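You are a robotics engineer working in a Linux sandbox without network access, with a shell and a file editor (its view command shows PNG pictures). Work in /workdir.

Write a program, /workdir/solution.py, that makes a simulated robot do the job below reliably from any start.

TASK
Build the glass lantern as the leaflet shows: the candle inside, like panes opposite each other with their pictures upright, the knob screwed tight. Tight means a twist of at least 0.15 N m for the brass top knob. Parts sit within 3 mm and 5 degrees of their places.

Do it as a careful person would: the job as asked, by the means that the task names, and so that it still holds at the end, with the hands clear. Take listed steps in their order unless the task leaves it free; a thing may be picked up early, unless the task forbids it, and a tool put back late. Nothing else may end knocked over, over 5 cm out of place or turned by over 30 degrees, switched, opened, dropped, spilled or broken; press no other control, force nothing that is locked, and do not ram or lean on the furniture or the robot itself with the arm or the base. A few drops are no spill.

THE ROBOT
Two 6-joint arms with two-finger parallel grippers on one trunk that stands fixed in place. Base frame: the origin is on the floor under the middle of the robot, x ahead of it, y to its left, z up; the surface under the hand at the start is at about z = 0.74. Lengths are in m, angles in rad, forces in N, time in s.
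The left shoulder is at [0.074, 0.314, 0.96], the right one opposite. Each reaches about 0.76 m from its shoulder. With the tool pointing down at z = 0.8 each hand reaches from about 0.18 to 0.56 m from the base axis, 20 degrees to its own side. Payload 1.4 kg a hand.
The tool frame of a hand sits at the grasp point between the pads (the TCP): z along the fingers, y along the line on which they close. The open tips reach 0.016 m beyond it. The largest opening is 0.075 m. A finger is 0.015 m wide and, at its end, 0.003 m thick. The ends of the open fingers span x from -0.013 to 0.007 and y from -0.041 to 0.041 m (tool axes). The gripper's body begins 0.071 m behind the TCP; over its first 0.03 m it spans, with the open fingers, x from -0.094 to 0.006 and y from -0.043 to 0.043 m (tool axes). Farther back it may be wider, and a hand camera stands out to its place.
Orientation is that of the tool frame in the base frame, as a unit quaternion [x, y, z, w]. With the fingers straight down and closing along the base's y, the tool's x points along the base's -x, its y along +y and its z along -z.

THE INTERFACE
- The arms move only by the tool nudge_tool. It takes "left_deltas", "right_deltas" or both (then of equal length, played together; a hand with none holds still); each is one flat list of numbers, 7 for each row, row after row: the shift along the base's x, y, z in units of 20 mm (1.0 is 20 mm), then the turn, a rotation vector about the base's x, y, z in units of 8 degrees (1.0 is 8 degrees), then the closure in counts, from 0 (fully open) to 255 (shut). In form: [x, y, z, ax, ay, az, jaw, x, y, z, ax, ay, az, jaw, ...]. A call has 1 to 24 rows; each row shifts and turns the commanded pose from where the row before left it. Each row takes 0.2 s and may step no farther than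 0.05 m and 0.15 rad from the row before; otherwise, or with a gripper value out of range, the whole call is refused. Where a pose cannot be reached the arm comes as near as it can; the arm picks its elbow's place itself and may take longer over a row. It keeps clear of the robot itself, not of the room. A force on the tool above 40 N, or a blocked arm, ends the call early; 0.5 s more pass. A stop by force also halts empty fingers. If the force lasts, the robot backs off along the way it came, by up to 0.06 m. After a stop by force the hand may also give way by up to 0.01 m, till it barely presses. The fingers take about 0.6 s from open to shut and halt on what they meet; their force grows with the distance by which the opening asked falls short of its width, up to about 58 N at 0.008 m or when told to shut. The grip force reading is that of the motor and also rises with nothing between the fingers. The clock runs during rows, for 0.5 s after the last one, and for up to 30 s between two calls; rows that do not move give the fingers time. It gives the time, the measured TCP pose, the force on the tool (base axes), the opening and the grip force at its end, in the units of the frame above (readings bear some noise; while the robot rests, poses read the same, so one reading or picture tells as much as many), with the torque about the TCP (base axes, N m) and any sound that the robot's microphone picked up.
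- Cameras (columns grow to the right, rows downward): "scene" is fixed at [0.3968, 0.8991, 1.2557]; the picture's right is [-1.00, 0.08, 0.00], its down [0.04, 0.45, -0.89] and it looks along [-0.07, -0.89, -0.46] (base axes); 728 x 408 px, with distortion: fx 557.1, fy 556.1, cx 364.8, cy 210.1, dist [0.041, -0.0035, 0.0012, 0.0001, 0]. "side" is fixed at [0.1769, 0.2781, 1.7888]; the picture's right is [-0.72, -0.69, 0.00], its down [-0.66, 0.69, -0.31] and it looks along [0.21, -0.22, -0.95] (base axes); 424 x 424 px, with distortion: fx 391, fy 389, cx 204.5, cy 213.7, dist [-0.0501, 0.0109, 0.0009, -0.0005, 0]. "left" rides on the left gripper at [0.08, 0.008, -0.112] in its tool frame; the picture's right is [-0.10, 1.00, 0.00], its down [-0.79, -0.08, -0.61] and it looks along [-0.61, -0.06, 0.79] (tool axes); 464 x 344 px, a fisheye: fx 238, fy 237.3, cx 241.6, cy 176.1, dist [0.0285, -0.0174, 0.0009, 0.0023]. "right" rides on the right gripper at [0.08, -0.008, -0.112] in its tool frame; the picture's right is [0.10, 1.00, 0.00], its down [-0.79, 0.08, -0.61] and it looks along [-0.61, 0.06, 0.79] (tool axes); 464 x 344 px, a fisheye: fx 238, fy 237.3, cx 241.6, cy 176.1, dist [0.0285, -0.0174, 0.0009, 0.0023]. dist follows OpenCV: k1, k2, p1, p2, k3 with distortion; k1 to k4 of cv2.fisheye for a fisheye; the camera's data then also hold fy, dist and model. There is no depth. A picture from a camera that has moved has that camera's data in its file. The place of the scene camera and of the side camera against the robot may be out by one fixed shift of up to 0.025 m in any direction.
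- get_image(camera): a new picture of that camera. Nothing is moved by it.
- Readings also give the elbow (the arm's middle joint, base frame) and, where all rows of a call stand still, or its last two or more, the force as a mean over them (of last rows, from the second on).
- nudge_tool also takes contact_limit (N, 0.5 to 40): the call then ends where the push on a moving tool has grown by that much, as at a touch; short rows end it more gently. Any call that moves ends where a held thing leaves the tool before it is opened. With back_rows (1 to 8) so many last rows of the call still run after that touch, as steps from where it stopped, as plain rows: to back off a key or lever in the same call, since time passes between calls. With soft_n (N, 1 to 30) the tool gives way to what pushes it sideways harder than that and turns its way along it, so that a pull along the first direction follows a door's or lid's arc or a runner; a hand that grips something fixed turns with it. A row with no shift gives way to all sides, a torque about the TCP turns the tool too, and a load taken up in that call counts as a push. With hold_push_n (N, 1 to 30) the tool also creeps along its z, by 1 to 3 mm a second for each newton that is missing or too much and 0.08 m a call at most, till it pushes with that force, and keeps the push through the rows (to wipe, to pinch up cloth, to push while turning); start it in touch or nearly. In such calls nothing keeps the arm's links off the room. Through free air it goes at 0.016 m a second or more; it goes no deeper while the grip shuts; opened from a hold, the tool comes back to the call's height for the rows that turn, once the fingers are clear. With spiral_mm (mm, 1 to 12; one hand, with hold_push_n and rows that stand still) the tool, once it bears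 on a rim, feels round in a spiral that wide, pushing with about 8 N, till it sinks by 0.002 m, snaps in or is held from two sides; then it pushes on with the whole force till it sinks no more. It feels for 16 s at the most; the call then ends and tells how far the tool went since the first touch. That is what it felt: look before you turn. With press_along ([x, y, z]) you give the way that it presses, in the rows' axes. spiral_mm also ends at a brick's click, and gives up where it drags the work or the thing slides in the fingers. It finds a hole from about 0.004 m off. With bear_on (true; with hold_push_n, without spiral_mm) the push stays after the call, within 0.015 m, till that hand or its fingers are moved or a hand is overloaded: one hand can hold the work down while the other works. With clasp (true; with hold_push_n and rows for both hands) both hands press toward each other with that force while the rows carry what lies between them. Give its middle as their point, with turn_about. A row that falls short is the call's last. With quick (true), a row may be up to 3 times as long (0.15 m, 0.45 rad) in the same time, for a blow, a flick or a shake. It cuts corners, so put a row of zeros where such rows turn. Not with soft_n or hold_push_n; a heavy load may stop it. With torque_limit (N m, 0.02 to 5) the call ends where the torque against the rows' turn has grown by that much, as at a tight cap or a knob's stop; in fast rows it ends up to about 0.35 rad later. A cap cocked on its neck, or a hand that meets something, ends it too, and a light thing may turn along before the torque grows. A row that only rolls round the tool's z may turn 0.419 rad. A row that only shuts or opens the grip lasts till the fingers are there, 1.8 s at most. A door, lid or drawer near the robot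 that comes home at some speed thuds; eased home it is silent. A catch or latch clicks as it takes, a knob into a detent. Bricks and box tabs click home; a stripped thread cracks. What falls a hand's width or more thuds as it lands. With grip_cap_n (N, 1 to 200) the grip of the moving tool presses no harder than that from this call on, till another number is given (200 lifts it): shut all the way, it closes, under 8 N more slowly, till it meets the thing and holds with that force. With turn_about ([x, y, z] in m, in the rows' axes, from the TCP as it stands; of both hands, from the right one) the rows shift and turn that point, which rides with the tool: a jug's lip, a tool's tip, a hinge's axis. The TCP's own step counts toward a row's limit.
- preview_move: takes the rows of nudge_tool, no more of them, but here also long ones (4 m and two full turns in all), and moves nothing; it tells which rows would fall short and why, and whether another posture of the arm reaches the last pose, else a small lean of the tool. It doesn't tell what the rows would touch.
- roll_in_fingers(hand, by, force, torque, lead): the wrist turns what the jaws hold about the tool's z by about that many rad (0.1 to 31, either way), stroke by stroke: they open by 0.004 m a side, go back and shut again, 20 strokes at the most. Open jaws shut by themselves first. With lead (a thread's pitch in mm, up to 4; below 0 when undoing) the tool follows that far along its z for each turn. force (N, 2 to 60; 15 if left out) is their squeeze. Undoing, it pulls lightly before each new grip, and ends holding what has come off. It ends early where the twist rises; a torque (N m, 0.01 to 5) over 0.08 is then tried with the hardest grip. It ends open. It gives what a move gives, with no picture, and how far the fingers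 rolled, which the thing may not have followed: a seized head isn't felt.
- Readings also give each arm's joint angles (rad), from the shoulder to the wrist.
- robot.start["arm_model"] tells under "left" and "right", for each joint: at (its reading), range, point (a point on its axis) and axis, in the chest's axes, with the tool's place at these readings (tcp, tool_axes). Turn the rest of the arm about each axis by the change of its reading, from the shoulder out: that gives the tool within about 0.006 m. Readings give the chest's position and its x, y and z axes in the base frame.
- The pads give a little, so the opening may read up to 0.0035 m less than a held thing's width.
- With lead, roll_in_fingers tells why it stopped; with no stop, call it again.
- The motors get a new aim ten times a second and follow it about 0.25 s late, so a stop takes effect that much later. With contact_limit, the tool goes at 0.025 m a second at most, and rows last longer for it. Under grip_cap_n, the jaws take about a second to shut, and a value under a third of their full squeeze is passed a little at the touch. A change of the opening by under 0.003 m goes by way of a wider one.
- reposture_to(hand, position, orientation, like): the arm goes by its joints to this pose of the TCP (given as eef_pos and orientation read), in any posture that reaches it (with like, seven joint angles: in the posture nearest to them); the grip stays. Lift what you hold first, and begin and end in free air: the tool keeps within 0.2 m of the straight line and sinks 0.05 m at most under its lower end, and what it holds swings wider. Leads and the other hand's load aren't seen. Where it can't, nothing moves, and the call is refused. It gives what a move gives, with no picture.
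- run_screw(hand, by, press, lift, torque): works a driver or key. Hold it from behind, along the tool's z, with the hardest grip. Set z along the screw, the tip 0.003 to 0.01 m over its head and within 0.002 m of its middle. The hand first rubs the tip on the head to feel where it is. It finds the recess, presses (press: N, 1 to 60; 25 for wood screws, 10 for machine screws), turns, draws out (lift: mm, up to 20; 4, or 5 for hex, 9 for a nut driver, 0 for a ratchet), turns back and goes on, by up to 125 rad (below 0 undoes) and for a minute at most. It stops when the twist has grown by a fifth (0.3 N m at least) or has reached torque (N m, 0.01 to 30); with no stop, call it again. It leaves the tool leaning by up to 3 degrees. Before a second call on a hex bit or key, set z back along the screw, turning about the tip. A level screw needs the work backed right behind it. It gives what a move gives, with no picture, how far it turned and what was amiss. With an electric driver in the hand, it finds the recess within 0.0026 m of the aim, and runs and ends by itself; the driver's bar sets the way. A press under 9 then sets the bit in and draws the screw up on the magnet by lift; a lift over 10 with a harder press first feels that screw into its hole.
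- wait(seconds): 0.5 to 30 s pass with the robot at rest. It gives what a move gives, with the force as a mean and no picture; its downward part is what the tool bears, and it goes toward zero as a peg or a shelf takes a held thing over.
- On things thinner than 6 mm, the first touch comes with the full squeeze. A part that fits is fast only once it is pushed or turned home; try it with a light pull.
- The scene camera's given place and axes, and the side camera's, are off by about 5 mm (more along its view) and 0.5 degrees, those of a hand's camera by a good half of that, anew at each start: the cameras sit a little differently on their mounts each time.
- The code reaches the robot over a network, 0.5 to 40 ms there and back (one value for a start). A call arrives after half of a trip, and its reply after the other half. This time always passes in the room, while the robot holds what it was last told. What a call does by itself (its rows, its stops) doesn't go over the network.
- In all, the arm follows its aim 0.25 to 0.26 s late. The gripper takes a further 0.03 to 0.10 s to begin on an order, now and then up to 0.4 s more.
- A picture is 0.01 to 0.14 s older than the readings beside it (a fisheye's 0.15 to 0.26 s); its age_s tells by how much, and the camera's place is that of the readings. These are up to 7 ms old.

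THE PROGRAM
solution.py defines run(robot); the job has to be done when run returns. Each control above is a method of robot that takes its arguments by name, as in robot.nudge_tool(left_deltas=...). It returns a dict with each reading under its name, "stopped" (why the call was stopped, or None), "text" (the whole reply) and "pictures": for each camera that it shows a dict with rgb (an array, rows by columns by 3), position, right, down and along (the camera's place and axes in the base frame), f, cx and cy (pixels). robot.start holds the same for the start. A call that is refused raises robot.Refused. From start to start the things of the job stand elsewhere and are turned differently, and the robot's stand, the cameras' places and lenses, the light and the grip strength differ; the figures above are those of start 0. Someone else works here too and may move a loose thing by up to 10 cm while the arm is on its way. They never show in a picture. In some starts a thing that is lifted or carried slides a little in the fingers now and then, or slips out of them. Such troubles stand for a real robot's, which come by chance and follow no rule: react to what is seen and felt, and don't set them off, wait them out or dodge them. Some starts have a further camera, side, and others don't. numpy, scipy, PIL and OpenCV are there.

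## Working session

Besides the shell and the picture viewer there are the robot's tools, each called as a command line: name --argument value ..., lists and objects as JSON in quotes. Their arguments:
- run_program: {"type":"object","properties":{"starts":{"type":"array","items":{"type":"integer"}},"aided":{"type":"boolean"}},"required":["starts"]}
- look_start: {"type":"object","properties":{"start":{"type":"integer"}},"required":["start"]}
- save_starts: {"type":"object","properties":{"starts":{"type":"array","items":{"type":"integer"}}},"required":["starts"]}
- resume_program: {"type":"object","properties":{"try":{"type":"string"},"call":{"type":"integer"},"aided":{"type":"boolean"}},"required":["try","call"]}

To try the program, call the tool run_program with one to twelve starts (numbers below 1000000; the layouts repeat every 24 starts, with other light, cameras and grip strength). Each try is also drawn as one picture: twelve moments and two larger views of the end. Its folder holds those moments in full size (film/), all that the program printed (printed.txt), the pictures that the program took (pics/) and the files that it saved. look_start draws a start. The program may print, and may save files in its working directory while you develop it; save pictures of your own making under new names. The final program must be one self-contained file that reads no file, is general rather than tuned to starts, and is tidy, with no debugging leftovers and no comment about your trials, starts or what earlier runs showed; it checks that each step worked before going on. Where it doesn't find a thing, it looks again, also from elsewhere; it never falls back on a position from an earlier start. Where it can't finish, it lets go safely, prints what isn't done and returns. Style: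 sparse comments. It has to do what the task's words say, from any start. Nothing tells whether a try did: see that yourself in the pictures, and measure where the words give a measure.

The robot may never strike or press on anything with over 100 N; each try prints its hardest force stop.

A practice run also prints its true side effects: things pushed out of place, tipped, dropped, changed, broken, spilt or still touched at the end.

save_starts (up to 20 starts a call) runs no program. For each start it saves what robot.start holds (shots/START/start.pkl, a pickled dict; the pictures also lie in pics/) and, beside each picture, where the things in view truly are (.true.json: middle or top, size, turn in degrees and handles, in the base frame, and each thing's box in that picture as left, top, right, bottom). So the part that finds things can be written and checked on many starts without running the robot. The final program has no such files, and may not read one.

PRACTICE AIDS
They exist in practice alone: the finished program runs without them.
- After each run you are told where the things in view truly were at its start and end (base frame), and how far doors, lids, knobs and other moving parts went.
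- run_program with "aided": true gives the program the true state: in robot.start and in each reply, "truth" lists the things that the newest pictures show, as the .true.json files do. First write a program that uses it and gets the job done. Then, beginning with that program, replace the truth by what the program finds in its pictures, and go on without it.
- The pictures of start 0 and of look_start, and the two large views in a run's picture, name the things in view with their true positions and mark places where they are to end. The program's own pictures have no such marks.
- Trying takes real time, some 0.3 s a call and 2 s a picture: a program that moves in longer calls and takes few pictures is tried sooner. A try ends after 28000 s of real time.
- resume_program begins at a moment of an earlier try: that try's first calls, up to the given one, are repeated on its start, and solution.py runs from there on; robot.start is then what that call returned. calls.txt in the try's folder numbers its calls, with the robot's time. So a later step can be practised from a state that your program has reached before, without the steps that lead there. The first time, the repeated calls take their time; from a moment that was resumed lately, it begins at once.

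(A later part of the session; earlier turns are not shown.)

```bash
cd /workdir && cat src/g_bench.py src/h_hands.py
```

```text
# ---------------------------------------------------------------- the bench

# Hand poses: the arm's inward swing, radius, height, and the hand's inward turn, outward tilt and roll (degrees).
SURVEY = [(-25, 0.28, 0.97, 0, -10, 0), (-15, 0.44, 0.96, 0, 20, 0), (0, 0.36, 0.96, 50, 0, 0), (15, 0.44, 0.96, 0, 20, 0),
          (20, 0.26, 0.97, 0, -10, 0), (42, 0.46, 0.96, 0, 25, 0), (45, 0.4, 0.96, -60, 10, -20), (50, 0.36, 0.96, 40, -10, 20)]
PARKED = (-45, 0.2, 0.98, 0, 0, 0)
RACK_ROW = (-0.096, -0.032, 0.032, 0.096)


def spot(arm, swing, radius, height, turn, tilt, roll):
    a = -arm.side * rad(swing)
    R = rz(a - arm.side * rad(turn)) @ ry(-rad(tilt)) @ rx(arm.side * rad(roll)) @ DOWN
    return pose(R, [0.06 + radius * np.cos(a), 0.3 * arm.side + radius * np.sin(a), height])


def fixture(name, *bodies):
    shape = Shape(None, 1)
    shape.solids = [Solid(points) for points in bodies]
    return Thing(name, shape, np.eye(4))


class Hand:
    """Points that stand for a hand and what it holds, each with the room that it needs."""

    def __init__(self, jaw, shape=None, grip=None):
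        fine = [FINGER_RIND[s] + s * jaw / 2 * Y for s in (-1, 1)] + ([apply(grip, shape.rind)] if shape else [])
        self.points = np.vstack(fine + [HAND_RIND])
        self.room = np.r_[np.zeros(sum(map(len, fine))), np.full(len(HAND_RIND), 0.005), np.full(4, 0.05)]


class Bench:
    """Both arms, what they know of the things on the table, and their ways among them."""

    def __init__(self, robot):
        self.robot, self.random = robot, np.random.default_rng(0)
        self.left, self.right = self.arms = Arm(robot, 'left'), Arm(robot, 'right')
        self.left.other, self.right.other = self.right, self.left
        self.calibration, self.surveyed, self.placed = None, False, False
        self.things, self.boards = [], []
        self.fixtures = [fixture('trunk', corners((-0.3, -0.425, 0.79), (0.155, 0.425, 0.85)), corners((-0.2, -0.1, 0.8), (0.1, 0.1, 1.5)))]

    # ---- moving

    def limbs(self, arm, q):
        joints = apply(arm.frame, chain(arm.side, q + arm.errors[:6])[0])
        return np.array([joints[2] + t * (joints[3] - joints[2]) for t in (0.5, 0.75, 1)] + [joints[4]])

    def clearance(self, arm, q, hand, skip=None, alone=True):
        """The least gap, up to 3 cm, between the arm at these joint readings and anything else; alone, the other arm is parked."""
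        points = np.vstack([apply(arm.tool(q), hand.points), self.limbs(arm, q)])
        joints, _, tool = chain(arm.side, q)
        own = norm(np.linspace(joints[1], joints[2], 12) - apply(tool, CAMERA.centre), axis=1).min() - 0.066
        least = min(0.03, own, (points[:, 2] - hand.room).min() - TABLE)
        low, high = points[:-4].min(0) - 0.04, points[:-4].max(0) + 0.04
        for thing in self.things + self.boards + self.fixtures:
            box = apply(thing.pose, thing.shape.hull)
            if thing not in (skip, arm.held) and (box.min(0) < high).all() and (box.max(0) > low).all():
                least = min(least, (thing.distance(points) - hand.room).min())
        other = arm.other
        if not alone and norm(other.tool()[:3, 3] - (low + high) / 2) < 0.5:
            bulk = np.vstack([self.limbs(other, other.q), apply(other.tool(), np.array([[-0.05, 0, -0.11], [0.06, 0, -0.12], [0, 0, -0.03]]))])
            least = min(least, (norm(points[:, None] - bulk, axis=2).min(1) - hand.room).min() - 0.07)
        return least

    @staticmethod
    def steps(arm, a, b, stride):
        A, M, B = (chain(arm.side, q)[2] for q in (a, (a + b) / 2, b))
        length = norm((A - M)[:3, 3]) + norm((B - M)[:3, 3])
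        count = int(max(length / stride, norm(b - a) / (3 * stride))) + 1
        return [a + (b - a) * (k + 1) / count for k in range(count)]

    def route(self, arm, goal):
        """Joint readings to pass through so that nothing is touched."""
        hand = Hand(max(arm.opening, arm.jaw), arm.held and arm.held.shape, arm.grip)
        ends = [(q, self.clearance(arm, q, hand, alone=False) - 0.002) for q in (arm.q, goal)]

        def clear(q):
            return self.clearance(arm, q, hand, alone=False) > min([0.02] + [gap + 0.04 * max(0, norm(q - end) - 0.04) for end, gap in ends])

        def free(a, b):
            steps = self.steps(arm, a, b, 0.012)
            return all(clear(steps[k]) for k in self.random.permutation(len(steps)))

        if free(arm.q, goal):
            return [goal]
        trees = [[arm.q]], [[goal]]
        for k in range(600):
            own, other = trees[k % 2], trees[1 - k % 2]
            centre = arm.q + (goal - arm.q) * self.random.uniform() if k % 3 else own[0][0]
            q = np.clip(centre + self.random.normal(0, 0.12 + k / 1200, 6) - [0, 0.08, 0.08, -0.1, 0, 0], LOWEST + [0.05, 0.05, 0.25, 0.05, 0.05, 0.05], HIGHEST - 0.05)
            nearest = min(own, key=lambda way: norm(way[-1] - q))
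            if clear(q) and free(nearest[-1], q):
                own.append(nearest + [q])
                for way in sorted(other, key=lambda way: norm(way[-1] - q))[:2]:
                    if free(q, way[-1]):
                        way = (own[-1] + way[::-1])[::-1 if k % 2 else 1]
                        for i in range(len(way) - 2, 0, -1):
                            way = way[:i] + way[i + 1:] if free(way[i - 1], way[i + 1]) else way
                        return way[1:]
        raise Trouble('no free way for the %s arm' % arm.name)

    def travel(self, arm, T, alone=True):
        goal = arm.solve(T)
        if leeway(goal) < -0.03:
            raise Trouble('out of reach for the %s arm' % arm.name)
        if alone and not arm.other.parked:
            self.park(arm.other)
        arm.parked, way = False, [arm.q] + self.route(arm, goal)
        path = []
        for a, b in zip(way, way[1:]):
            path += self.steps(arm, a, b, 0.02 if arm.held else 0.035) + [b]
        if not arm.follow(path):
            raise Trouble('the %s arm was stopped on its way' % arm.name)

    def park(self, arm):
        self.travel(arm, spot(arm, *PARKED), alone=False)
        arm.parked = True

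    # ---- looking

    def others(self, thing):
        return [other for other in self.things + self.boards[:1] if other is not thing and norm(other.middle - thing.middle) < 0.3]

    def viewpoints(self, arm, things, distances, rises, worth=lambda way: 1):
        """Hand poses from which the things show well, the best first; worth rates the direction towards the camera."""
        centre, found = np.mean([thing.middle for thing in things], 0), []
        homeward = np.arctan2(0.3 * arm.side - centre[1], 0.06 - centre[0])
        marks = [(apply(thing.pose, thing.shape.rind[::len(thing.shape.rind) // 25]), self.others(thing)) for thing in things]
        for swing, rise, distance in itertools.product(rad(np.arange(-90, 91, 18)), rad(rises), distances):
            way = rz(homeward + swing) @ ry(-rise) @ X
            eye, shown = centre + distance * way, None
            for roll in rad([0, -45, 45, -90, 90]):
                R = rot(roll * way) @ rz(homeward + swing + np.pi) @ ry(rise - rad(73)) @ DOWN
                T = pose(R, eye - R @ arm.mount[:3, 3])
                q = arm.solve(T)
                if leeway(q) > 0.05:
                    shown = shown or [~hidden(points, eye, others) for points, others in marks]
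                    view = arm.foresee(q)
                    seen = [(view.sees(points) & free).mean() for (points, _), free in zip(marks, shown)]
                    found.append(((min(seen) + np.mean(seen)) * worth(way) / np.sqrt(distance) - abs(roll) / 30, T))
        hand = Hand(FULL_OPENING, arm.held and arm.held.shape, arm.grip)
        return (T for _, T in sorted(found, key=lambda item: -item[0]) if self.clearance(arm, arm.solve(T), hand) > 0.02)

    def look_at(self, arm, thing, distance, count):
        """Pictures of the thing from different sides."""
        views, tried, arm.jaw = [], [], arm.jaw if arm.held else FULL_OPENING
        for T in self.viewpoints(arm, [thing], (distance, 1.2 * distance), (40, 55, 70), lambda way: 1 + way[2] / 2):
            if all(norm((T @ arm.mount)[:3, 3] - eye) > 0.3 * distance for eye in tried):
                tried.append((T @ arm.mount)[:3, 3])
                with contextlib.suppress(Trouble):
                    self.travel(arm, T)
                    views.append(arm.look())
                if len(views) == count or len(tried) > count + 3:
                    break
        return views

    def nearest_arm(self, thing):
        return min((arm for arm in self.arms if not arm.held), key=lambda arm: norm(arm.middle - thing.middle))

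    def resight(self, thing, views, half=0.008):
        """Refits a loose thing near its known place; tells whether it is there."""
        shape, others = thing.shape, self.others(thing)
        starts = [thing.pose] + (resting(shape, thing.middle, self.boards) if shape.folds > 4 else [])
        sway = 0.006 if shape is PLINTH else 0.03
        spread = [0.004, 0.004, 1.5e-4 if lean(thing.pose) < 0.1 else 0.001, sway, 0.006 if shape in PANES else sway, 0.05]
        fit = search(views, shape, starts, half, spread, others, tries=3) if views else None
        if not fit or fit.score < 0.25:
            return False
        thing.pose, thing.lost = aligned(fit.pose, thing.pose, shape.folds), False
        return True

    def inspect(self, thing):
        return self.resight(thing, self.look_at(self.nearest_arm(thing), thing, 0.13 + 0.5 * norm(np.ptp(thing.shape.hull, axis=0)), 2))

    def sweep(self, arm):
        """Pictures of the arm's side of the table, from new places each time."""
        jitter, views, arm.jaw, arm.swept = arm.swept, [], FULL_OPENING, True
        for place in SURVEY:
            T = spot(arm, *place + jitter * self.random.uniform(-1, 1, 6) * [8, 0.02, 0, 10, 0, 0])
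            if self.clearance(arm, arm.solve(T), Hand(FULL_OPENING)) > 0.02 and leeway(arm.solve(T)) > -0.03:
                with contextlib.suppress(Trouble):
                    self.travel(arm, T)
                    views.append(arm.look())
        return views

    def locate(self, thing, views):
        """Searches the views for a thing that may lie anywhere; tells whether something like it shows."""
        others = [other for other in self.things if other is not thing and not other.lost]
        fit = find_part(views, thing.shape, others, self.boards, self.depth)
        if fit and fit.score > 0.15:
            thing.pose = fit.pose
        return bool(fit and fit.score > 0.15)

    def refit_boards(self, views):
        """Follows the boards, and with the rack what stands in it."""
        for board in self.boards:
            near = showing(views, board.shape, board.pose, 4, least=0.3)
            fit = near and search(near, board.shape, [board.pose], 0.11, [0.01, 0.01, 0.001, 0.003, 0.003, 0.1])
            if fit and fit.score > 0.3:
                for thing in self.posts + self.panes:
                    if thing.seat is None and lean(thing.pose) < 0.2 and board.distance(thing.pose[:3, 3]) < 0.002:
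                        thing.pose = fit.pose @ inv(board.pose) @ thing.pose
                board.pose = fit.pose

    def find(self, thing):
        """Looks for a lost thing: near its last place first, then all over the table."""
        views = self.look_at(self.nearest_arm(thing), thing, 0.27, 3)
        for arm in [None] + [arm for arm in self.arms if not arm.held] * 2:
            views += self.sweep(arm) if arm else []
            self.refit_boards(views)
            if self.resight(thing, showing(views, thing.shape, thing.pose, 3, self.others(thing), 0.3)) and self.inspect(thing):
                return
            if self.locate(thing, views) and self.inspect(thing):
                return
        thing.lose('cannot be found')

    def calibrate(self, views):
        """Finds the plinth and the roof, and from their sightings the errors of both arms."""
        self.calibration, self.plinth, self.roof, sightings = Calibration(self.arms), Thing('plinth', PLINTH), Thing('roof', ROOF), []
        for arm in self.arms:
            own = [view for view in views if view.arm is arm]
            arm.find_fingers(own[:5])
            arm.tint = table_tint(own)
            for place in blobs(own, 'dark', TABLE + 0.024, 0.14, 3):
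                for view in showing(own, PLINTH, shift(*place[:2], TABLE), 5, least=0.7):
                    fits = [(sight_slab(view, thing.shape, place, 0.04), thing) for thing in (self.plinth, self.roof)]
                    fit, thing = max(fits, key=lambda item: item[0].match)
                    if fit.match > 0.78 and fit.count > 200:
                        sightings.append((view, thing, fit))
        for view, thing, fit in sorted(sightings, key=lambda item: (item[1] is self.roof, -item[2].match)):
            if thing.pose is None or norm((fit.pose - thing.pose)[:3, 3]) < 0.1:
                self.calibration.add(view, thing, fit)
        for view in views:
            view.place()
        if self.plinth.pose is None or self.roof.pose is None:
            raise Trouble('the plinth or the roof does not show')

    def survey(self):
        """Looks over the table with both hands and finds all parts."""
        views = self.sweep(self.left) + self.sweep(self.right)
        self.calibrate(views)
        self.boards = [Thing(name, shape, fit.pose) for name, shape, fit in zip(('rack', 'board'), (RACK, BOARD), find_boards(views))]
        rack = self.boards[0].pose
        self.posts = [Thing('post', POST, rack @ shift(x, -0.08, 0.018)) for x in RACK_ROW]
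        self.panes = [Thing('pane', PANES[0], rack @ pose(ry(0.05) @ rz(np.pi / 2), [x, 0.04, 0.006])) for x in RACK_ROW]
        self.things = [self.plinth, self.roof] + self.posts + self.panes
        oranges = []
        for pane in self.panes:
            near = showing(views, pane.shape, pane.pose, 3, self.others(pane), 0.2)
            oranges.append(np.subtract(*[filling(near, shape, pane.pose, np.zeros((1, 3)), self.others(pane))[0] for shape in PANES]))
        for k in np.argsort(oranges)[:2]:
            self.panes[k].shape = PANES[1]
        x, y = rack[0, 3], rack[1, 3] - 0.3
        self.depth = x - 0.21, x + 0.24
        wedge = [(x + dx, y + dy, z) for dx, z in ((0.19, TABLE), (0.39, TABLE), (0.39, 1.01)) for dy in (-0.25, 0.25)]
        self.fixtures[1:] = [fixture('leaflet', wedge)]
        small = [Thing(*kind, shift(x, y, TABLE)) for kind in (('cup', CUP), ('candle', CANDLE), ('cowl', COWL), ('knob', KNOB))]
        self.cup, self.candle, self.cowl, self.knob = small
        for thing in small:
            thing.lost = not self.locate(thing, views)
            self.things.append(thing)
        for thing in sorted(small, key=lambda thing: thing.middle[1]):
            thing.lost = thing.lost or not self.inspect(thing)
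        self.surveyed = True


# ---------------------------------------------------------------- handling

# Width in the jaws, height of the pads, lowest level for the fingers, the way along which they come and go,
# squeeze, and how far above its seat the part first meets the lantern.
Hold = collections.namedtuple('Hold', 'width height lowest approach force entry')
HOLDS = {
    'plinth': Hold(0.044, 0.02, 0.016, 0.028, 45, 0),
    'cup': Hold(0.052, 0.019, 0.0138, 0.028, 25, 0.012),
    'candle': Hold(0.0404, 0.03, 0.0235, 0.028, 15, 0.0205),
    'post': Hold(0.018, 0.1, 0, 0.042, 30, 0.011),
    'pane': Hold(0.003, 0.093, 0, 0.042, 50, 0.131),
    'roof': Hold(0.04, 0.022, 0.0145, 0.028, 45, 0.011),
    'cowl': Hold(0.056, 0.006, 0.0015, 0.024, 25, 0.026),
    'knob': Hold(0.028, 0.0195, 0.006, 0.024, 25, 0.004),
}
PITCHES = (0, -10, 10, -20, 20, -30, 30, -40, 40, -50, 50)
HOVER, LIFT = 0.014, 0.025
FIRM, IN_JAWS = (0.002, 3e-4, 1.5e-4, 0.003, 0.002, 0.003), (0.003, 3e-4, 0.002, 0.005, 0.05, 0.005)
FINGER_PROFILE = np.vstack([part.points for part in FINGERS[1]])
Plan = collections.namedtuple('Plan', 'cost arm grasp lean start end')


def up(height):
    return shift(0, 0, height)


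def lifted(T, height):
    """The shift that lifts a thing out of its place: along its axis if it stands, else straight up."""
    return shift(*height * (T[:3, 2] if lean(T) < 0.2 else Z))


def back(T, distance):
    return T @ shift(0, 0, -distance)


def grasps(thing, pitch):
    """Tool poses in the thing's frame, with the jaws closing along its y."""
    hold, R = HOLDS[thing.name], ry(rad(pitch)) @ DOWN
    p = hold.height * Z - R @ [-0.002, 0, 0.008]
    p[2] = max(p[2], hold.lowest - (FINGER_PROFILE @ R[2]).min())
    if thing.name == 'pane':  # the fingers have to fit between the posts
        return [pose(R, p - (0.022 + 0.00085 * pitch) * X)] * (-40 <= pitch <= 0)
    return [pose(R, p + y * Y) for y in ((-0.048, 0.048) if thing.shape is PLINTH else (0,))]


def jaws_for(thing, gap):
    return min(FULL_OPENING, HOLDS[thing.name].width + gap)


def stance(thing, angle):
    """The thing's pose once the jaws have shut, and the opening to start from; a pane can be tipped towards the robot in its slot."""
    level = rz(heading(thing.pose))
    T = pose(level @ rx(rad(angle) * np.sign(level[0, 1])), thing.pose[:3, 3]) if thing.name == 'pane' else thing.pose
    return T, jaws_for(thing, 0.016 + 0.24 * norm((T - thing.pose)[:3, 2]))


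class Hands(Bench):
    """Picking parts up and putting them down, by sight."""

    def rise(self, thing):
        """How far the thing has to be lifted to come free."""
        aboard = thing is not self.plinth and abs(apply(inv(self.plinth.pose), thing.middle)[:2]).max() < 0.07
        return max(LIFT, aboard * (HOLDS[thing.name].entry + HOVER))

    def best_turn(self, arm, thing, T, jaw, grasp, rise):
        """The turn of the thing's pose T that suits the grasp best, and its cost."""
        options, hand, approach = [], Hand(jaw), HOLDS[thing.name].approach
        for S in turns(thing.shape.folds):
            tool = T @ S @ grasp
            q = arm.solve(tool)
            slack = leeway(q)
            if slack > 0.02:
                slack = min(slack, leeway(arm.solve(lifted(T, rise) @ tool)), leeway(arm.solve(back(tool, approach))))
            if slack > 0.02:
                options.append((0.02 / slack + 0.05 * abs(q[5]) + 2 * abs(tool[2, 1]), T @ S, tool))
        best = np.inf, None
        for cost, U, tool in sorted(options, key=lambda item: item[0]):
            if cost + 0.2 < best[0] and self.clearance(arm, arm.solve(tool), hand, thing) > 0:
                gap = min(self.clearance(arm, arm.solve(P), hand, thing) for P in (up(0.01) @ tool, back(tool, approach)))
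                if gap > 0.002 and cost + 0.002 / min(gap, 0.01) < best[0]:
                    best = cost + 0.002 / min(gap, 0.01), U
        return best

    def plan(self, thing, goal, rise, pitches=PITCHES):
        """The best way for one arm to take the thing from where it is to the goal, or None."""
        best, hull = Plan(np.inf, *[None] * 5), apply(thing.pose, thing.shape.hull)
        sunk = -min(0, hull[:, 2].min() - TABLE, self.boards[1].distance(hull).min())
        for angle, pitch, arm in itertools.product((0, 3, 5, 7) if thing.name == 'pane' else (0,), pitches, self.arms):
            cost, (T, jaw) = abs(pitch) / 60 + angle / 30, stance(thing, angle)
            for grasp in grasps(thing, pitch) if cost + 0.5 < best.cost else ():
                first, start = self.best_turn(arm, thing, up(sunk) @ T, jaw, grasp, self.rise(thing))
                if cost + first < best.cost:
                    last, end = self.best_turn(arm, thing, goal, jaws_for(thing, 0.016), grasp, rise)
                    best = min(best, Plan(cost + first + last, arm, grasp, angle, start, end), key=lambda plan: plan.cost)
        return best if best.arm else None

    def pick(self, thing, plan):
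        """Takes the thing as planned; returns False where it turns out to lie otherwise."""
        arm, hold = plan.arm, HOLDS[thing.name]
        planned = thing.pose = aligned(thing.pose, plan.start, thing.shape.folds)
        tool, arm.jaw = plan.start @ plan.grasp, stance(thing, plan.lean)[1]
        stations = [back(plan.grasp, d) for d in (0.07, 0.055) if leeway(arm.solve(back(tool, d))) > 0.01][:1]
        stations.append(back(plan.grasp, min(0.03, hold.approach)))
        if thing.name == 'pane':  # edge on, it would hardly show
            stations = [shift(0, -0.055 * np.sign(planned[0, 1]), 0) @ back(plan.grasp, hold.approach)]
        for station in stations:
            self.travel(arm, stance(thing, plan.lean)[0] @ station)
            if not self.resight(thing, [arm.look()]):
                thing.lose('is not where it was')
            off = untwist(inv(planned) @ thing.pose)
            if norm(off[:3]) > 0.008 or norm(off[3:]) > 0.15:
                return False
        start, arm.jaw = stance(thing, plan.lean)
        tool, lift = start @ plan.grasp, lifted(start, self.rise(thing))
        arm.line(tool, lift @ tool, 0.01)
        if thing.name == 'pane':
            self.travel(arm, back(tool, hold.approach))
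        for distance in (hold.approach if thing.name == 'pane' else 0.024, 0.012):
            arm.settle(back(tool, distance), 0.0015)
        arm.slide(tool, 0.004)
        arm.settle(tool)
        arm.set_jaw(0, grip_cap_n=hold.force)
        arm.set_jaw(0)
        if not -0.0045 < arm.opening - hold.width < 0.003 or arm.opening < 4e-4:
            self.let_go(arm, jaws_for(thing, 0.03))
            thing.lose('was missed')
        off = untwist(inv(start) @ arm.tool() @ inv(plan.grasp)) * [1, 0, 1, 0, 1, 0]
        arm.held, arm.plan, arm.grip, arm.width = thing, plan, inv(twist(off) @ plan.grasp), arm.opening
        if not arm.slide(lift @ arm.tool(), 0.005):
            raise Trouble('the %s could not be lifted' % thing.name)
        if thing.name != 'pane':
            self.sight_held(arm, arm.look(), True)
        return True

    def sight_held(self, arm, view, fresh=False):
        """Refits the held part, which can slide and pitch in the jaws; only a clearly better match counts as such a slip."""
        thing, tool = arm.held, arm.tool()
        start, others = tool @ arm.grip, self.others(thing)
        fit = Fit([view], thing.shape, start, FIRM, 4, others)
        if not fresh:
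            kept = Fit([view], thing.shape, start, FIXED, 1, others)
            fit = fit if fit.match > max(kept.match + 0.06, 0.75 * arm.match) else kept
        if fresh or fit.match < 0.85 * arm.match:
            slips = [(0, 0, 0), (0.004, 0, 0), (-0.004, 0, 0), (0, 0.005, 0), (0, -0.004, 0), (0, 0, 0.07), (0, 0, -0.07)]
            slips += [(x, z, a) for x in (-0.006, 0.006) for z in (0, 0.01) for a in (-0.15, 0, 0.15)] * int(fit.match < 0.4)
            seeds = [tool @ twist([x, 0, z, 0, a, 0]) @ arm.grip for x, z, a in slips]
            best = max((Fit([view], thing.shape, start, IN_JAWS, 8, others, seed) for seed in seeds), key=lambda fit: fit.match)
            if best.match > max(fit.match + 0.12, 0.75 * arm.match * (not fresh)) and best.count > 0.7 * fit.count:
                fit = best
        arm.grip, arm.match, thing.pose = inv(tool) @ fit.pose, fit.match if fresh else arm.match, fit.pose
        return fit

    @staticmethod
    def let_go(arm, opening):
        arm.held = None
        arm.set_jaw(opening)
        ways = [back(arm.tool(), distance) for distance in (0.045, 0.037, 0.03, 0.022, 0.01)]
        arm.slide(next((T for T in ways if leeway(arm.solve(T)) > 0.01), ways[-1]), 0.008)

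    def set_down(self, arm, goal):
        """Puts the held part down on a level surface."""
        thing = arm.held
        self.travel(arm, up(LIFT) @ goal @ inv(arm.grip))
        self.sight_held(arm, arm.look())
        tool = goal @ inv(arm.grip)
        arm.slide(up(0.008) @ tool)
        arm.settle(up(0.008) @ tool)
        arm.slide(up(-0.003) @ tool, 0.003)
        self.let_go(arm, jaws_for(thing, 0.012))
        thing.pose = goal
        if not self.resight(thing, [arm.look()]):
            thing.lose('is not where it was put')
```

```bash
cd /workdir && cat dev/trace.py dev/lg.sh dev/mk.sh dev/tr.py; cat dev/cfg.json; ls; ls runs | tail -5 2>/dev/null
```

```text
# ================= dev only
import pickle,sys,os,time,glob,traceback,json
np.set_printoptions(precision=1,suppress=True,linewidth=220)
SHAPES={'plinth':PLINTH,'roof':ROOF,'post':POST,'rack':RACK,'board':BOARD,'pane0':PANES[0],'pane1':PANES[1],'cup':CUP,'candle':CANDLE,'cowl':COWL,'knob':KNOB}
TRUE={'lantern plinth':'plinth','lantern roof':'roof','pane board':'rack','roof board':'board','grooved post':'post','starfish pane':'pane','sand dollar pane':'pane','brass candle cup':'cup','stub candle':'candle','copper cowl':'cowl','brass top knob':'knob'}
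CLASSES={c.__name__:c for c in(Thing,Arm,Calibration,View,Builder,Shape,Solid)}
def shape_name(s): return next((k for k,v in SHAPES.items() if v is s),None)
def _plan(*a): return Plan(*a)
def _new(n): return object.__new__(CLASSES[n])
class Pk(pickle.Pickler):
    def persistent_id(s,o):
        if isinstance(o,Rec): return 'robot'
        if isinstance(o,Shape) and shape_name(o): return 'S'+shape_name(o)
        if o is _new: return 'new'
        if o is _plan: return 'plan'
    def reducer_override(s,o):
        if type(o).__name__=='Plan': return _plan,tuple(o)
        if type(o).__name__ in CLASSES:
            d=o.__dict__
            if isinstance(o,View): d={k:v for k,v in d.items() if k in('arm','q','opening','call')}
            return _new,(type(o).__name__,),d
        return NotImplemented
def restore(f,robot):
    u=pickle.Unpickler(open(f,'rb'));u.persistent_load=lambda i:robot if i=='robot' else _new if i=='new' else _plan if i=='plan' else SHAPES[i[1:]];return u.load()
class Rec:
    def __init__(s,robot): s._r=robot;s.start=robot.start;s.Refused=robot.Refused;s.n=0;s.last=robot.start;s.truth=[];s.moves=[]
    def __getattr__(s,n):
        f=getattr(s._r,n)
        def g(**k):
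            r=f(**k);s.n+=1
            if n=='get_image': s.truth=r.get('truth') or []
            else:
                s.last=r;s.moves.append((s.n,n,k,{a:b for a,b in r.items() if a not in('pictures','truth')}))
                if r.get('stopped') or n!='nudge_tool' or any(w in r['text'] for w in('reach','sound','heard','click','thud')): log('  !!',n,r.get('stopped'),'|',' '.join(l for l in r['text'].split('\n') if not l.startswith(('left_','right_','chest','clock')))[:420])
            return r
        return g
R=None;LOG=None;VIEWS=[];DRAWN=[]
def log(*a): print('%d'%R.n,*a,file=LOG,flush=True)
def err(t):
    c=[x for x in R.truth if TRUE.get(x['name'])==t.name]
    if not c: return ''
    m=apply(t.pose,np.array([0,0,{'plinth':.013,'roof':.029,'candle':.0185}.get(t.name,t.shape.middle[2])]));x=min(c,key=lambda x:norm(m-x['centre']))
    return 'err%s t%.0f/%d'%(nums((m-x['centre'])*1e3),np.degrees(lean(t.pose)),x['tilt'])
def nums(x): return '['+' '.join('%.1f'%v for v in x)+']'
def mm(T): x=untwist(T);return nums(x[:3]*1e3)+nums(np.degrees(x[3:]))
def terr(t):
    c=[x for x in R.truth if TRUE.get(x['name'])==t.name]
    if not c: return None,0
    m=apply(t.pose,np.array([0,0,{'plinth':.013,'roof':.029,'candle':.0185}.get(t.name,t.shape.middle[2])]));x=min(c,key=lambda x:norm(m-x['centre']));return (m-x['centre'])*1e3,x['tilt']
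def rel(t):
    (a,k),(b,_)=terr(t),terr(B.plinth)
    return '' if a is None or b is None else 'rel%s t%d'%(nums((a-b)@(B.plinth.pose@SEAT)[:3,:3]),k)
def wrap(cls,name,after):
    f=getattr(cls,name,None)
    if f is None: return
    def g(s,*a,**k):
        t=time.process_time();r=f(s,*a,**k);after(s,r,time.process_time()-t,*a,**k);return r
    setattr(cls,name,g)
def drawn(v,t,T=None): DRAWN.append((v.call,shape_name(t.shape),inv(v.tool)@(t.pose if T is None else T)))
def w_look(s,v,dt):
    v.call=R.n;VIEWS.append(dict(call=R.n,side=s.side,q=v.q,opening=v.opening,errors=s.errors,mount=s.mount,tint=s.tint,truth=R.truth,held=s.held and s.held.name,grip=s.grip,tool=v.tool,other_hand=[x[1:] for x in v.other_hand],things=[(t.name,shape_name(t.shape),t.pose) for t in B.things+B.boards],pic=dict(f=v.focal[0],fy=v.focal[1],cx=v.centre[0],cy=v.centre[1],dist=v.dist[:-1][::-1])))
wrap(Arm,'look',w_look)
_search=search
def search(*a,**k):
    global LASTFIT
    LASTFIT=_search(*a,**k);return LASTFIT
def w_resight(s,r,dt,t,views,*a,**k): drawn(views[-1],t,LASTFIT.pose);log('  resight',t.name,r,'m%.2f f%.2f n%d'%(LASTFIT.match,LASTFIT.fill,LASTFIT.count),err(t),'%.1fs'%dt)
wrap(Builder,'resight',w_resight)
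def w_held(s,f,dt,arm,v,*a,**k):
    t=arm.held;drawn(v,t);g='m%d n%d g'%(f.match*100,f.count)+mm(inv(arm.grip)@pose(DOWN))
    if SEAT is None: log('  held',t.name,g,'op%.1f'%(arm.opening*1e3),err(t))
    else: log('  work',WORK,'off'+mm(inv(s.target(t,SEAT))@t.pose),rel(t),g)
wrap(Builder,'sight_held',w_held)
_work=Builder.sight_work
def sight_work(s,views,*a,**k):
    global WORK
    try: return _work(s,views,*a,**k)
    finally:
        sights,M,C,parts=s.debug;del s.debug
        for v,sh,links,_ in sights: DRAWN.append((v.call,shape_name(sh),inv(v.tool)@functools.reduce(np.matmul,[l.pose for l in links[2*(v is not views[0]):]])))
        WORK=' | '.join(' '.join('%d'%(m*100) if c>15 else '-' for m,c in zip(*x)) for x in zip(M,C))
        if SEAT is None or s.plinth.lost: log('  work',WORK,err(s.plinth))
Builder.sight_work=sight_work
SEAT=None;_insert=Builder.insert
def insert(s,arm,seat,*a,**k):
    global SEAT
    SEAT=seat;log(' insert',arm.held.name)
    try: r=_insert(s,arm,seat,*a,**k)
    finally: SEAT=None
    log(' inserted',arm.held and mm(inv(s.plinth.pose@seat)@arm.held.pose),'F',arm.force);SEAT=None;return r
Builder.insert=insert
def w_slide(s,r,dt,T,*a,**k):
    if SEAT is not None and s.held is not None and a and a[0]<.0045: log('    slide',mm(inv(B.plinth.pose@SEAT)@s.held.pose),'aim z %.1f'%((inv(B.plinth.pose@SEAT)@T@s.grip)[2,3]*1e3),'F',s.force)
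wrap(Arm,'slide',w_slide)
_pick=Builder.pick
def pick(s,t,p): log(' pick',t.name,'%s cost %.2f pitch %.0f lean %s'%(p.arm.name,p.cost,np.degrees(np.arctan2(-p.grasp[0,2],-p.grasp[2,2])),p.lean));return _pick(s,t,p)
Builder.pick=pick
def w_misfit(s,r,dt,t,views): drawn(views[0],t,LASTF.pose);log('  misfit',t.name,'m%.2f n%d'%(LASTF.match,LASTF.count),mm(inv(s.target(t,t.seat))@LASTF.pose),'true',truerel(t))
wrap(Builder,'misfit',w_misfit)
def w_Fit(s,*a,**k):
    global LASTF
    LASTF=s
wrap(Fit,'__init__',w_Fit)
wrap(Builder,'locate',lambda s,r,dt,t,v:log('  locate',t.name,r,len(v),err(t),'%.1fs'%dt))
wrap(Builder,'set_down',lambda s,r,dt,a,g:log('  set down at',nums(g[:3,3]*1e3)))
def truerel(t):
    c=[x for x in R.truth if TRUE.get(x['name'])==t.name];p=[x for x in R.truth if x['name']=='lantern plinth']
    if not c or not p: return ''
    m=apply(t.seat,np.array([0,0,{'roof':.029,'candle':.0185}.get(t.name,t.shape.middle[2])-.013]));m=B.plinth.pose[:3,:3]@m+p[0]['centre'];x=min(c,key=lambda x:norm(m-x['centre']));return nums((x['centre']-m)*1e3)+' t%d'%x['tilt']
def w_follow(s,r,dt,path,loaded=False,**k):
    if 'torque_limit' in k or k.get('rest')==3: log('    turn',r,len(path),'T %.2f'%s.torque[2])
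wrap(Arm,'follow',w_follow)
_follow=Arm.follow
def follow(s,path,loaded=False,**k):
    q0,d0=s.q,s.drag;r=_follow(s,path,loaded,**k);FOLLOW.append((R.n,s.side,loaded,len(path),q0,d0,s.goal,s.aim,s.drag,s.q,s.force,bool(s.held)));return r
FOLLOW=[];Arm.follow=follow
wrap(Builder,'route',lambda s,r,dt,*a:(len(r)>1 or dt>1) and log('  route',len(r),'%.1fs'%dt))
wrap(Builder,'sites',lambda s,r,dt,*a,**k:log(' sites',len(r),[('%.2f %.2f %.3f'%x[:3],[t.name for t in x[3]],mm(x[-1])) for x in r[:1]],'%.1fs'%dt))
def patch(B):
    import copy
    B.left.other,B.right.other=B.right,B.left
    for t in B.things+B.boards+B.fixtures: t.__dict__.setdefault('play',np.eye(4));t.__dict__.setdefault('lost',False)
    for a in B.arms:
        a.__dict__.setdefault('sag',a.__dict__.get('bias'));a.__dict__.setdefault('drag',np.zeros(6));a.__dict__.setdefault('goal',a.q);a.__dict__.setdefault('swept',True);a.__dict__.setdefault('plan',None)
        if not hasattr(a,'lens'): a.lens=pickle.load(open('/workdir/runs/006_start32/log.pkl','rb'))[0][2]['pictures'][a.name]
def run(robot):
    global R,LOG,B
    cv2.setNumThreads(1);R=Rec(robot);LOG=open('log.txt','w');cfg=json.load(open('/workdir/dev/cfg.json'));first=0
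    key=lambda r:np.r_[r['left_joint angles'],r['right_joint angles']]
    if robot.start['clock']>0:
        I=[pickle.load(open(f,'rb')) for f in glob.glob('/workdir/dev/states/*.idx')];i=min(I,key=lambda i:norm(i['key']-key(robot.start))+abs(i['clock']-robot.start['clock'])*1e-4)
        B=restore(i['file'],R);patch(B);R.n=i['call'];first=i['step'];log('RESUMED',i['file'],norm(i['key']-key(robot.start)))
    else: B=Builder(R)
    k=-1
    def attempt(s,step):
        nonlocal k
        k=s.surveyed+s.placed+sum(t.done for t in s.things)
        if k>=cfg['until']: raise StopIteration
        t0=time.process_time();_attempt(s,step);k=s.surveyed+s.placed+sum(t.done for t in s.things)-1;f=os.path.abspath('state%d.pkl'%(k+1))
        Pk(open(f,'wb')).dump(B);call=R.moves[-1][0]
        pickle.dump(dict(file=f,key=key(R.last),clock=R.last['clock'],call=call,step=k+1),open('/workdir/dev/states/%s_%d.idx'%(os.path.basename(os.getcwd()),k+1),'wb'))
        log('STEP',k,'done; resume at call',call,'clock %.0f cpu %.0f'%(R.last['clock'],time.process_time()-t0))
        if k==0: log(*[t.name+' '+err(t)+' LOST'*t.lost+';' for t in B.things if t.name not in('post','pane')])
    _attempt=Builder.attempt;Builder.attempt=attempt
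    try:
        if robot.start['clock']>0 and not hasattr(B,'placed'):
            B.surveyed,B.placed=True,first>1;B.sides=B.choose_sides()
            for t in B.things: t.done=t.seat is not None;t.arm=None
        r=B.build();B.withdraw();print('FAILED %d %s'%(k,r) if r else 'ended');log('END',r)
    except Exception as e:
        log(traceback.format_exc()[-900:]);print('FAILED',k,repr(e));Pk(open('statefail.pkl','wb')).dump(B)
    finally: pickle.dump((VIEWS,DRAWN,R.moves),open('trace.pkl','wb'));pickle.dump(FOLLOW,open('follow.pkl','wb'))
_print=print
def print(*a,**k):
    _print(*a,**k)
    if not k and LOG is not None and LOG is not sys.stdout and str(a[0]).startswith('Trying'): log('TROUBLE',*a)
#!/bin/bash
# usage: lg.sh RUN [grep -v pattern]
cat /workdir/runs/$1*/log.txt | grep -v -E "route |${2:-NOTHING}" | cut -c1-${W:-190}
#!/bin/bash
# usage: mk.sh until [extra files]
cd /workdir; echo "{\"until\": ${1:-99}}" > dev/cfg.json; shift
cat src/*.py dev/trace.py "$@" > solution.py; python -m py_compile solution.py
# python dev/tr.py RUN out cols zoom box call...   overlays of fits on a run's pictures
import sys,types
exec(open('/workdir/dev/lib.py').read())
SH={'plinth':PLINTH,'roof':ROOF,'post':POST,'rack':RACK,'board':BOARD,'pane0':PANES[0],'pane1':PANES[1],'cup':CUP,'candle':CANDLE,'cowl':COWL,'knob':KNOB}
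class Trace:
    def __init__(s,run):
        s.dir=glob.glob(f'/workdir/runs/{run}*')[0];V,s.drawn,s.moves=pickle.load(open(s.dir+'/trace.pkl','rb'));s.V={v['call']:v for v in V}
        F=[f for f in sorted(glob.glob(s.dir+'/pics/*.png')) if not f.split('/')[-1].startswith('000_')];s.files=dict(zip(sorted(s.V),F[-len(V):]))
    def view(s,c):
        d=s.V[c];a=object.__new__(Arm);a.side=d['side'];a.set_errors(d['errors']);a.mount,a.tint,a.q,a.opening=d['mount'],d['tint'],d['q'],d['opening'];a.grip=d['grip'];a.other=types.SimpleNamespace(tool=lambda:d['other_hand'][2][0] if 'other_hand' in d else shift(9,9,9),opening=norm((d['other_hand'][0][0]-d['other_hand'][1][0])[:3,3]) if 'other_hand' in d else 0)
        v=View(dict(d['pic'],rgb=cv2.imread(s.files[c])[...,::-1].copy()),a);v.things=[Thing(n,SH[k],T) for n,k,T in d['things']];v.truth=d['truth'];v.held=d['held'];v.call=c
        v.fits=[(SH[k],v.tool@T) for cc,k,T in s.drawn if cc==c];return v
if sys.argv[0].endswith('tr.py'):
    t=Trace(sys.argv[1]);z=float(sys.argv[4]);box=int(sys.argv[5]);ims=[];C=[(0,255,0),(255,0,255),(255,255,0),(0,0,255)]
    for c in sys.argv[6:]:
        v=t.view(int(c.rstrip('rc')));ims.append(draw(v,[] if c[-1]=='r' else [(sh,T,C[i%4],[x for x in v.things if norm(x.middle-apply(T,sh.middle))>.012 and x.name!='board']) for i,(sh,T) in enumerate(v.fits)],z,box))
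    mont(ims,int(sys.argv[3]),'/workdir/v/'+sys.argv[2]+'.png',1,sys.argv[6:])
{"until": 99}
__pycache__
dev
pics
runs
shots
solution.py
src
start0
v
022_start38
023_start38
025_start38
026_start38
027_start38
```

```bash
cd /workdir && W=230 dev/lg.sh 027 | head -70; python dev/tr.py 027 out 2 3 700 537 547 551
```

```text
430 RESUMED /workdir/runs/026_start38/state12.pkl 0.0
430  pick roof right cost 0.87 pitch -20 lean 0
433   resight roof True m0.86 f0.84 n387 err[-0.8 -1.4 0.2] t0/0 0.1s
435   resight roof True m0.83 f0.87 n348 err[0.4 -1.5 -0.4] t0/0 0.1s
445   held roof m83 n324 g[-2.2 -0.3 32.7][-0.0 -20.1 0.2] op39.6 err[-0.3 0.3 0.2] t2/2
445  insert roof
450   work - - 79 74 - | 71 75 57 61 73 off[-1.1 -1.9 22.9][0.2 0.4 -0.5] rel[-1.3 0.3 -0.1] t0 m57 n228 g[-1.7 -0.3 33.2][-0.2 -20.2 0.3]
456   work - - 79 78 - | 73 83 54 54 76 off[-0.3 -0.8 17.5][-0.2 -0.0 -0.1] rel[-0.8 0.5 -0.5] t0 m51 n167 g[-2.3 -1.0 33.0][-0.1 -20.2 0.3]
457     slide [1.2 1.9 4.2][-0.1 -0.0 0.8] aim z 4.0 F [-3.4 -4.5 -3.5]
459   work - - 78 82 - | 77 88 53 23 80 off[1.8 1.2 4.0][-0.5 -0.2 0.4] rel[1.4 0.9 -0.0] t0 m69 n173 g[-3.5 -1.5 33.3][0.3 -20.1 0.1]
460     slide [1.4 1.2 0.7][-0.7 -0.4 0.8] aim z -5.0 F [0.8 1.1 0.9]
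462   work - - 79 82 - | 77 82 53 - 78 off[0.4 1.0 1.7][0.0 -0.8 0.3] rel[-0.6 0.8 0.7] t1 m65 n192 g[-2.3 -0.9 32.5][-0.2 -19.6 0.2]
462  inserted [0.8 1.5 1.7][0.0 -0.8 0.9] F [0.8 1.1 0.9]
465   work - 73 - 76 82 - err[-0.0 -1.1 0.9] t0/0
465   misfit roof m0.74 n377 [-0.3 -0.3 0.2][0.0 0.1 -0.0] true [0.2 0.7 0.0] t0
465 STEP 12 done; resume at call 464 clock 711 cpu 2
465  pick cowl right cost 0.87 pitch -20 lean 0
469   resight cowl True m0.93 f0.90 n88 err[1.2 -0.6 -0.0] t1/0 0.1s
471   resight cowl True m0.86 f0.87 n88 err[0.4 -0.8 -0.2] t1/0 0.1s
481   held cowl m71 n75 g[-3.1 -0.2 18.5][0.0 -20.1 -0.0] op54.5 err[0.7 -0.4 1.0] t1/0
481  insert cowl
484   work 82 71 - - 25 - off[-0.5 -1.8 35.7][0.2 1.3 -0.7] rel[-2.3 0.1 0.7] t0 m67 n75 g[-3.1 -0.2 18.5][0.0 -20.1 -0.0]
487   work - 71 - - 31 - off[-0.5 1.1 29.7][0.2 -0.1 0.0] rel[-2.6 -0.6 0.7] t2 m70 n75 g[-3.1 -0.2 18.5][0.0 -20.1 -0.0]
489   work - 71 - - 34 - off[0.2 0.7 32.0][0.0 -0.3 -0.2] rel[-2.4 -0.1 1.1] t2 m71 n75 g[-3.1 -0.2 18.5][0.0 -20.1 -0.0]
490     slide [-1.2 1.2 21.1][-0.1 0.1 -0.2] aim z 19.0 F [-1.1 -3.2 -1.4]
491   work 83 71 - - 27 - off[-1.3 -0.0 21.2][-0.1 -0.1 -0.3] rel[-2.3 -0.4 1.2] t1 m66 n75 g[-3.1 -0.2 18.5][0.0 -20.1 -0.0]
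492     slide [-0.8 -0.4 12.4][-0.2 -0.1 -0.0] aim z 8.0 F [-1.   0.5 -0.6]
493   work 76 69 - - 33 - off[-1.2 0.0 12.3][-0.2 -0.3 -0.2] rel[-1.8 -0.6 1.3] t2 m64 n75 g[-3.1 -0.2 18.5][0.0 -20.1 -0.0]
494     slide [0.1 0.1 1.0][-0.2 -0.3 -0.2] aim z -5.0 F [0.  0.6 0.3]
495   work 77 70 - - 38 - off[-0.5 0.5 1.1][-0.1 -0.4 0.0] rel[-1.7 -0.7 1.1] t0 m48 n65 g[-3.1 -0.2 18.5][0.0 -20.1 -0.0]
495  inserted [-0.5 0.1 1.1][-0.1 -0.4 0.0] F [0.  0.6 0.3]
498   work 77 72 - - 29 - err[-1.5 -0.9 0.6] t0/0
498   misfit cowl m0.72 n75 [0.4 0.5 -0.1][0.6 0.7 -0.0] true [0.1 0.5 0.0] t0
498 STEP 13 done; resume at call 497 clock 758 cpu 2
498  pick knob right cost 0.52 pitch -0 lean 0
500   resight knob True m0.94 f0.91 n41 err[1.0 -0.4 0.9] t1/0 0.1s
502   resight knob True m0.91 f0.91 n44 err[2.0 -1.0 -0.3] t1/0 0.2s
510   held knob m91 n29 g[-3.3 -0.2 28.3][0.0 1.6 -0.0] op26.9 err[1.9 0.9 -1.0] t3/0
513   held knob m84 n29 g[-3.3 -0.2 28.3][0.0 1.6 -0.0] op26.9 err[1.7 0.9 -1.2] t0/3
519   resight knob True m0.83 f0.89 n43 err[0.5 -0.2 -0.3] t2/0 0.2s
519   set down at [275.0 -50.0 740.0]
519  pick knob left cost 0.79 pitch -0 lean 0
523   resight knob True m0.94 f0.91 n43 err[-0.4 -1.3 -0.3] t2/0 0.1s
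525   resight knob True m0.88 f0.90 n44 err[-1.6 -0.8 -0.4] t3/0 0.2s
534   held knob m82 n28 g[-3.9 -0.2 25.5][0.0 -0.1 -0.0] op26.6 err[-0.8 -1.9 -0.6] t2/0
534  insert knob
537   work 95 53 - - - - off[6.1 4.5 19.7][0.1 1.2 0.4] rel[1.8 0.9 0.5] t2 m85 n29 g[-4.1 -0.3 25.5][0.0 -0.1 -0.0]
541   work 94 48 - - - - off[5.2 1.5 8.5][-0.1 0.8 0.2] rel[0.7 1.7 0.1] t1 m82 n29 g[-4.1 -0.3 25.5][0.0 -0.1 -0.0]
544   work 96 41 - - - - off[2.7 1.8 9.4][0.1 0.8 -0.0] rel[1.7 2.1 -0.4] t1 m78 n29 g[-4.1 -0.3 25.5][0.0 -0.1 -0.0]
547   work 65 43 - - - - off[1.1 -0.9 9.0][0.1 0.3 0.0] rel[0.7 1.0 0.2] t1 m74 n29 g[-4.1 -0.3 25.5][0.0 -0.1 -0.0]
549   work 63 44 - - - - off[0.5 -0.5 9.0][-0.0 -0.1 0.1] rel[0.7 1.9 0.1] t1 m75 n29 g[-4.1 -0.3 25.5][0.0 -0.1 -0.0]
550     slide [-6.2 -1.4 -5.6][0.0 0.0 -0.1] aim z -5.0 F [ 1.2 -0.7  0.3]
551   work 62 36 - - - - off[0.4 0.3 -5.7][-0.0 0.0 0.0] rel[0.7 1.6 -0.5] t1 m73 n29 g[-4.1 -0.3 25.5][0.0 -0.1 -0.0]
551  inserted [-5.3 -0.9 -5.7][-0.0 0.0 0.0] F [ 1.2 -0.7  0.3]
552     turn True 22 T 0.04
556   work 62 30 - - - - err[0.8 -2.5 1.2] t4/0
556   misfit knob m0.16 n46 [-0.4 -1.3 -1.4][0.0 -0.2 0.0] true [4.9 -25.6 -43.4] t65
559   work - 34 - - - - err[0.2 -3.2 0.2] t3/0
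559   misfit knob m0.19 n44 [0.7 -5.9 -1.6][0.7 0.4 0.0] true [4.7 -26.9 -43.4] t65
565   work 85 30 1 - - 11 | - 29 - - - - err[-0.2 7.2 2.0] t4/0
565   misfit knob m0.21 n85 [1.5 0.2 -2.6][0.3 -0.8 0.0] true [4.3 -23.3 -43.2] t65
565 TROUBLE Trying again: the knob does not sit in its place.
573   resight knob False m0.21 f0.18 n132 err[-4.6 30.4 45.2] t4/65 0.4s
573   locate knob False 3 err[-4.6 30.4 45.2] t4/65 0.2s
587   resight knob False m0.21 f0.16 n138 err[-4.6 30.4 45.2] t4/65 0.4s
587   locate knob False 10 err[-4.6 30.4 45.2] t4/65 1.4s
604   resight knob False m0.20 f0.19 n159 err[-4.6 30.4 45.2] t4/65 0.4s
604   locate knob False 18 err[-4.6 30.4 45.2] t4/65 0.8s
617   resight knob False m0.20 f0.19 n159 err[-4.6 30.4 45.2] t4/65 0.4s
617   locate knob False 24 err[-4.6 30.4 45.2] t4/65 0.8s
```

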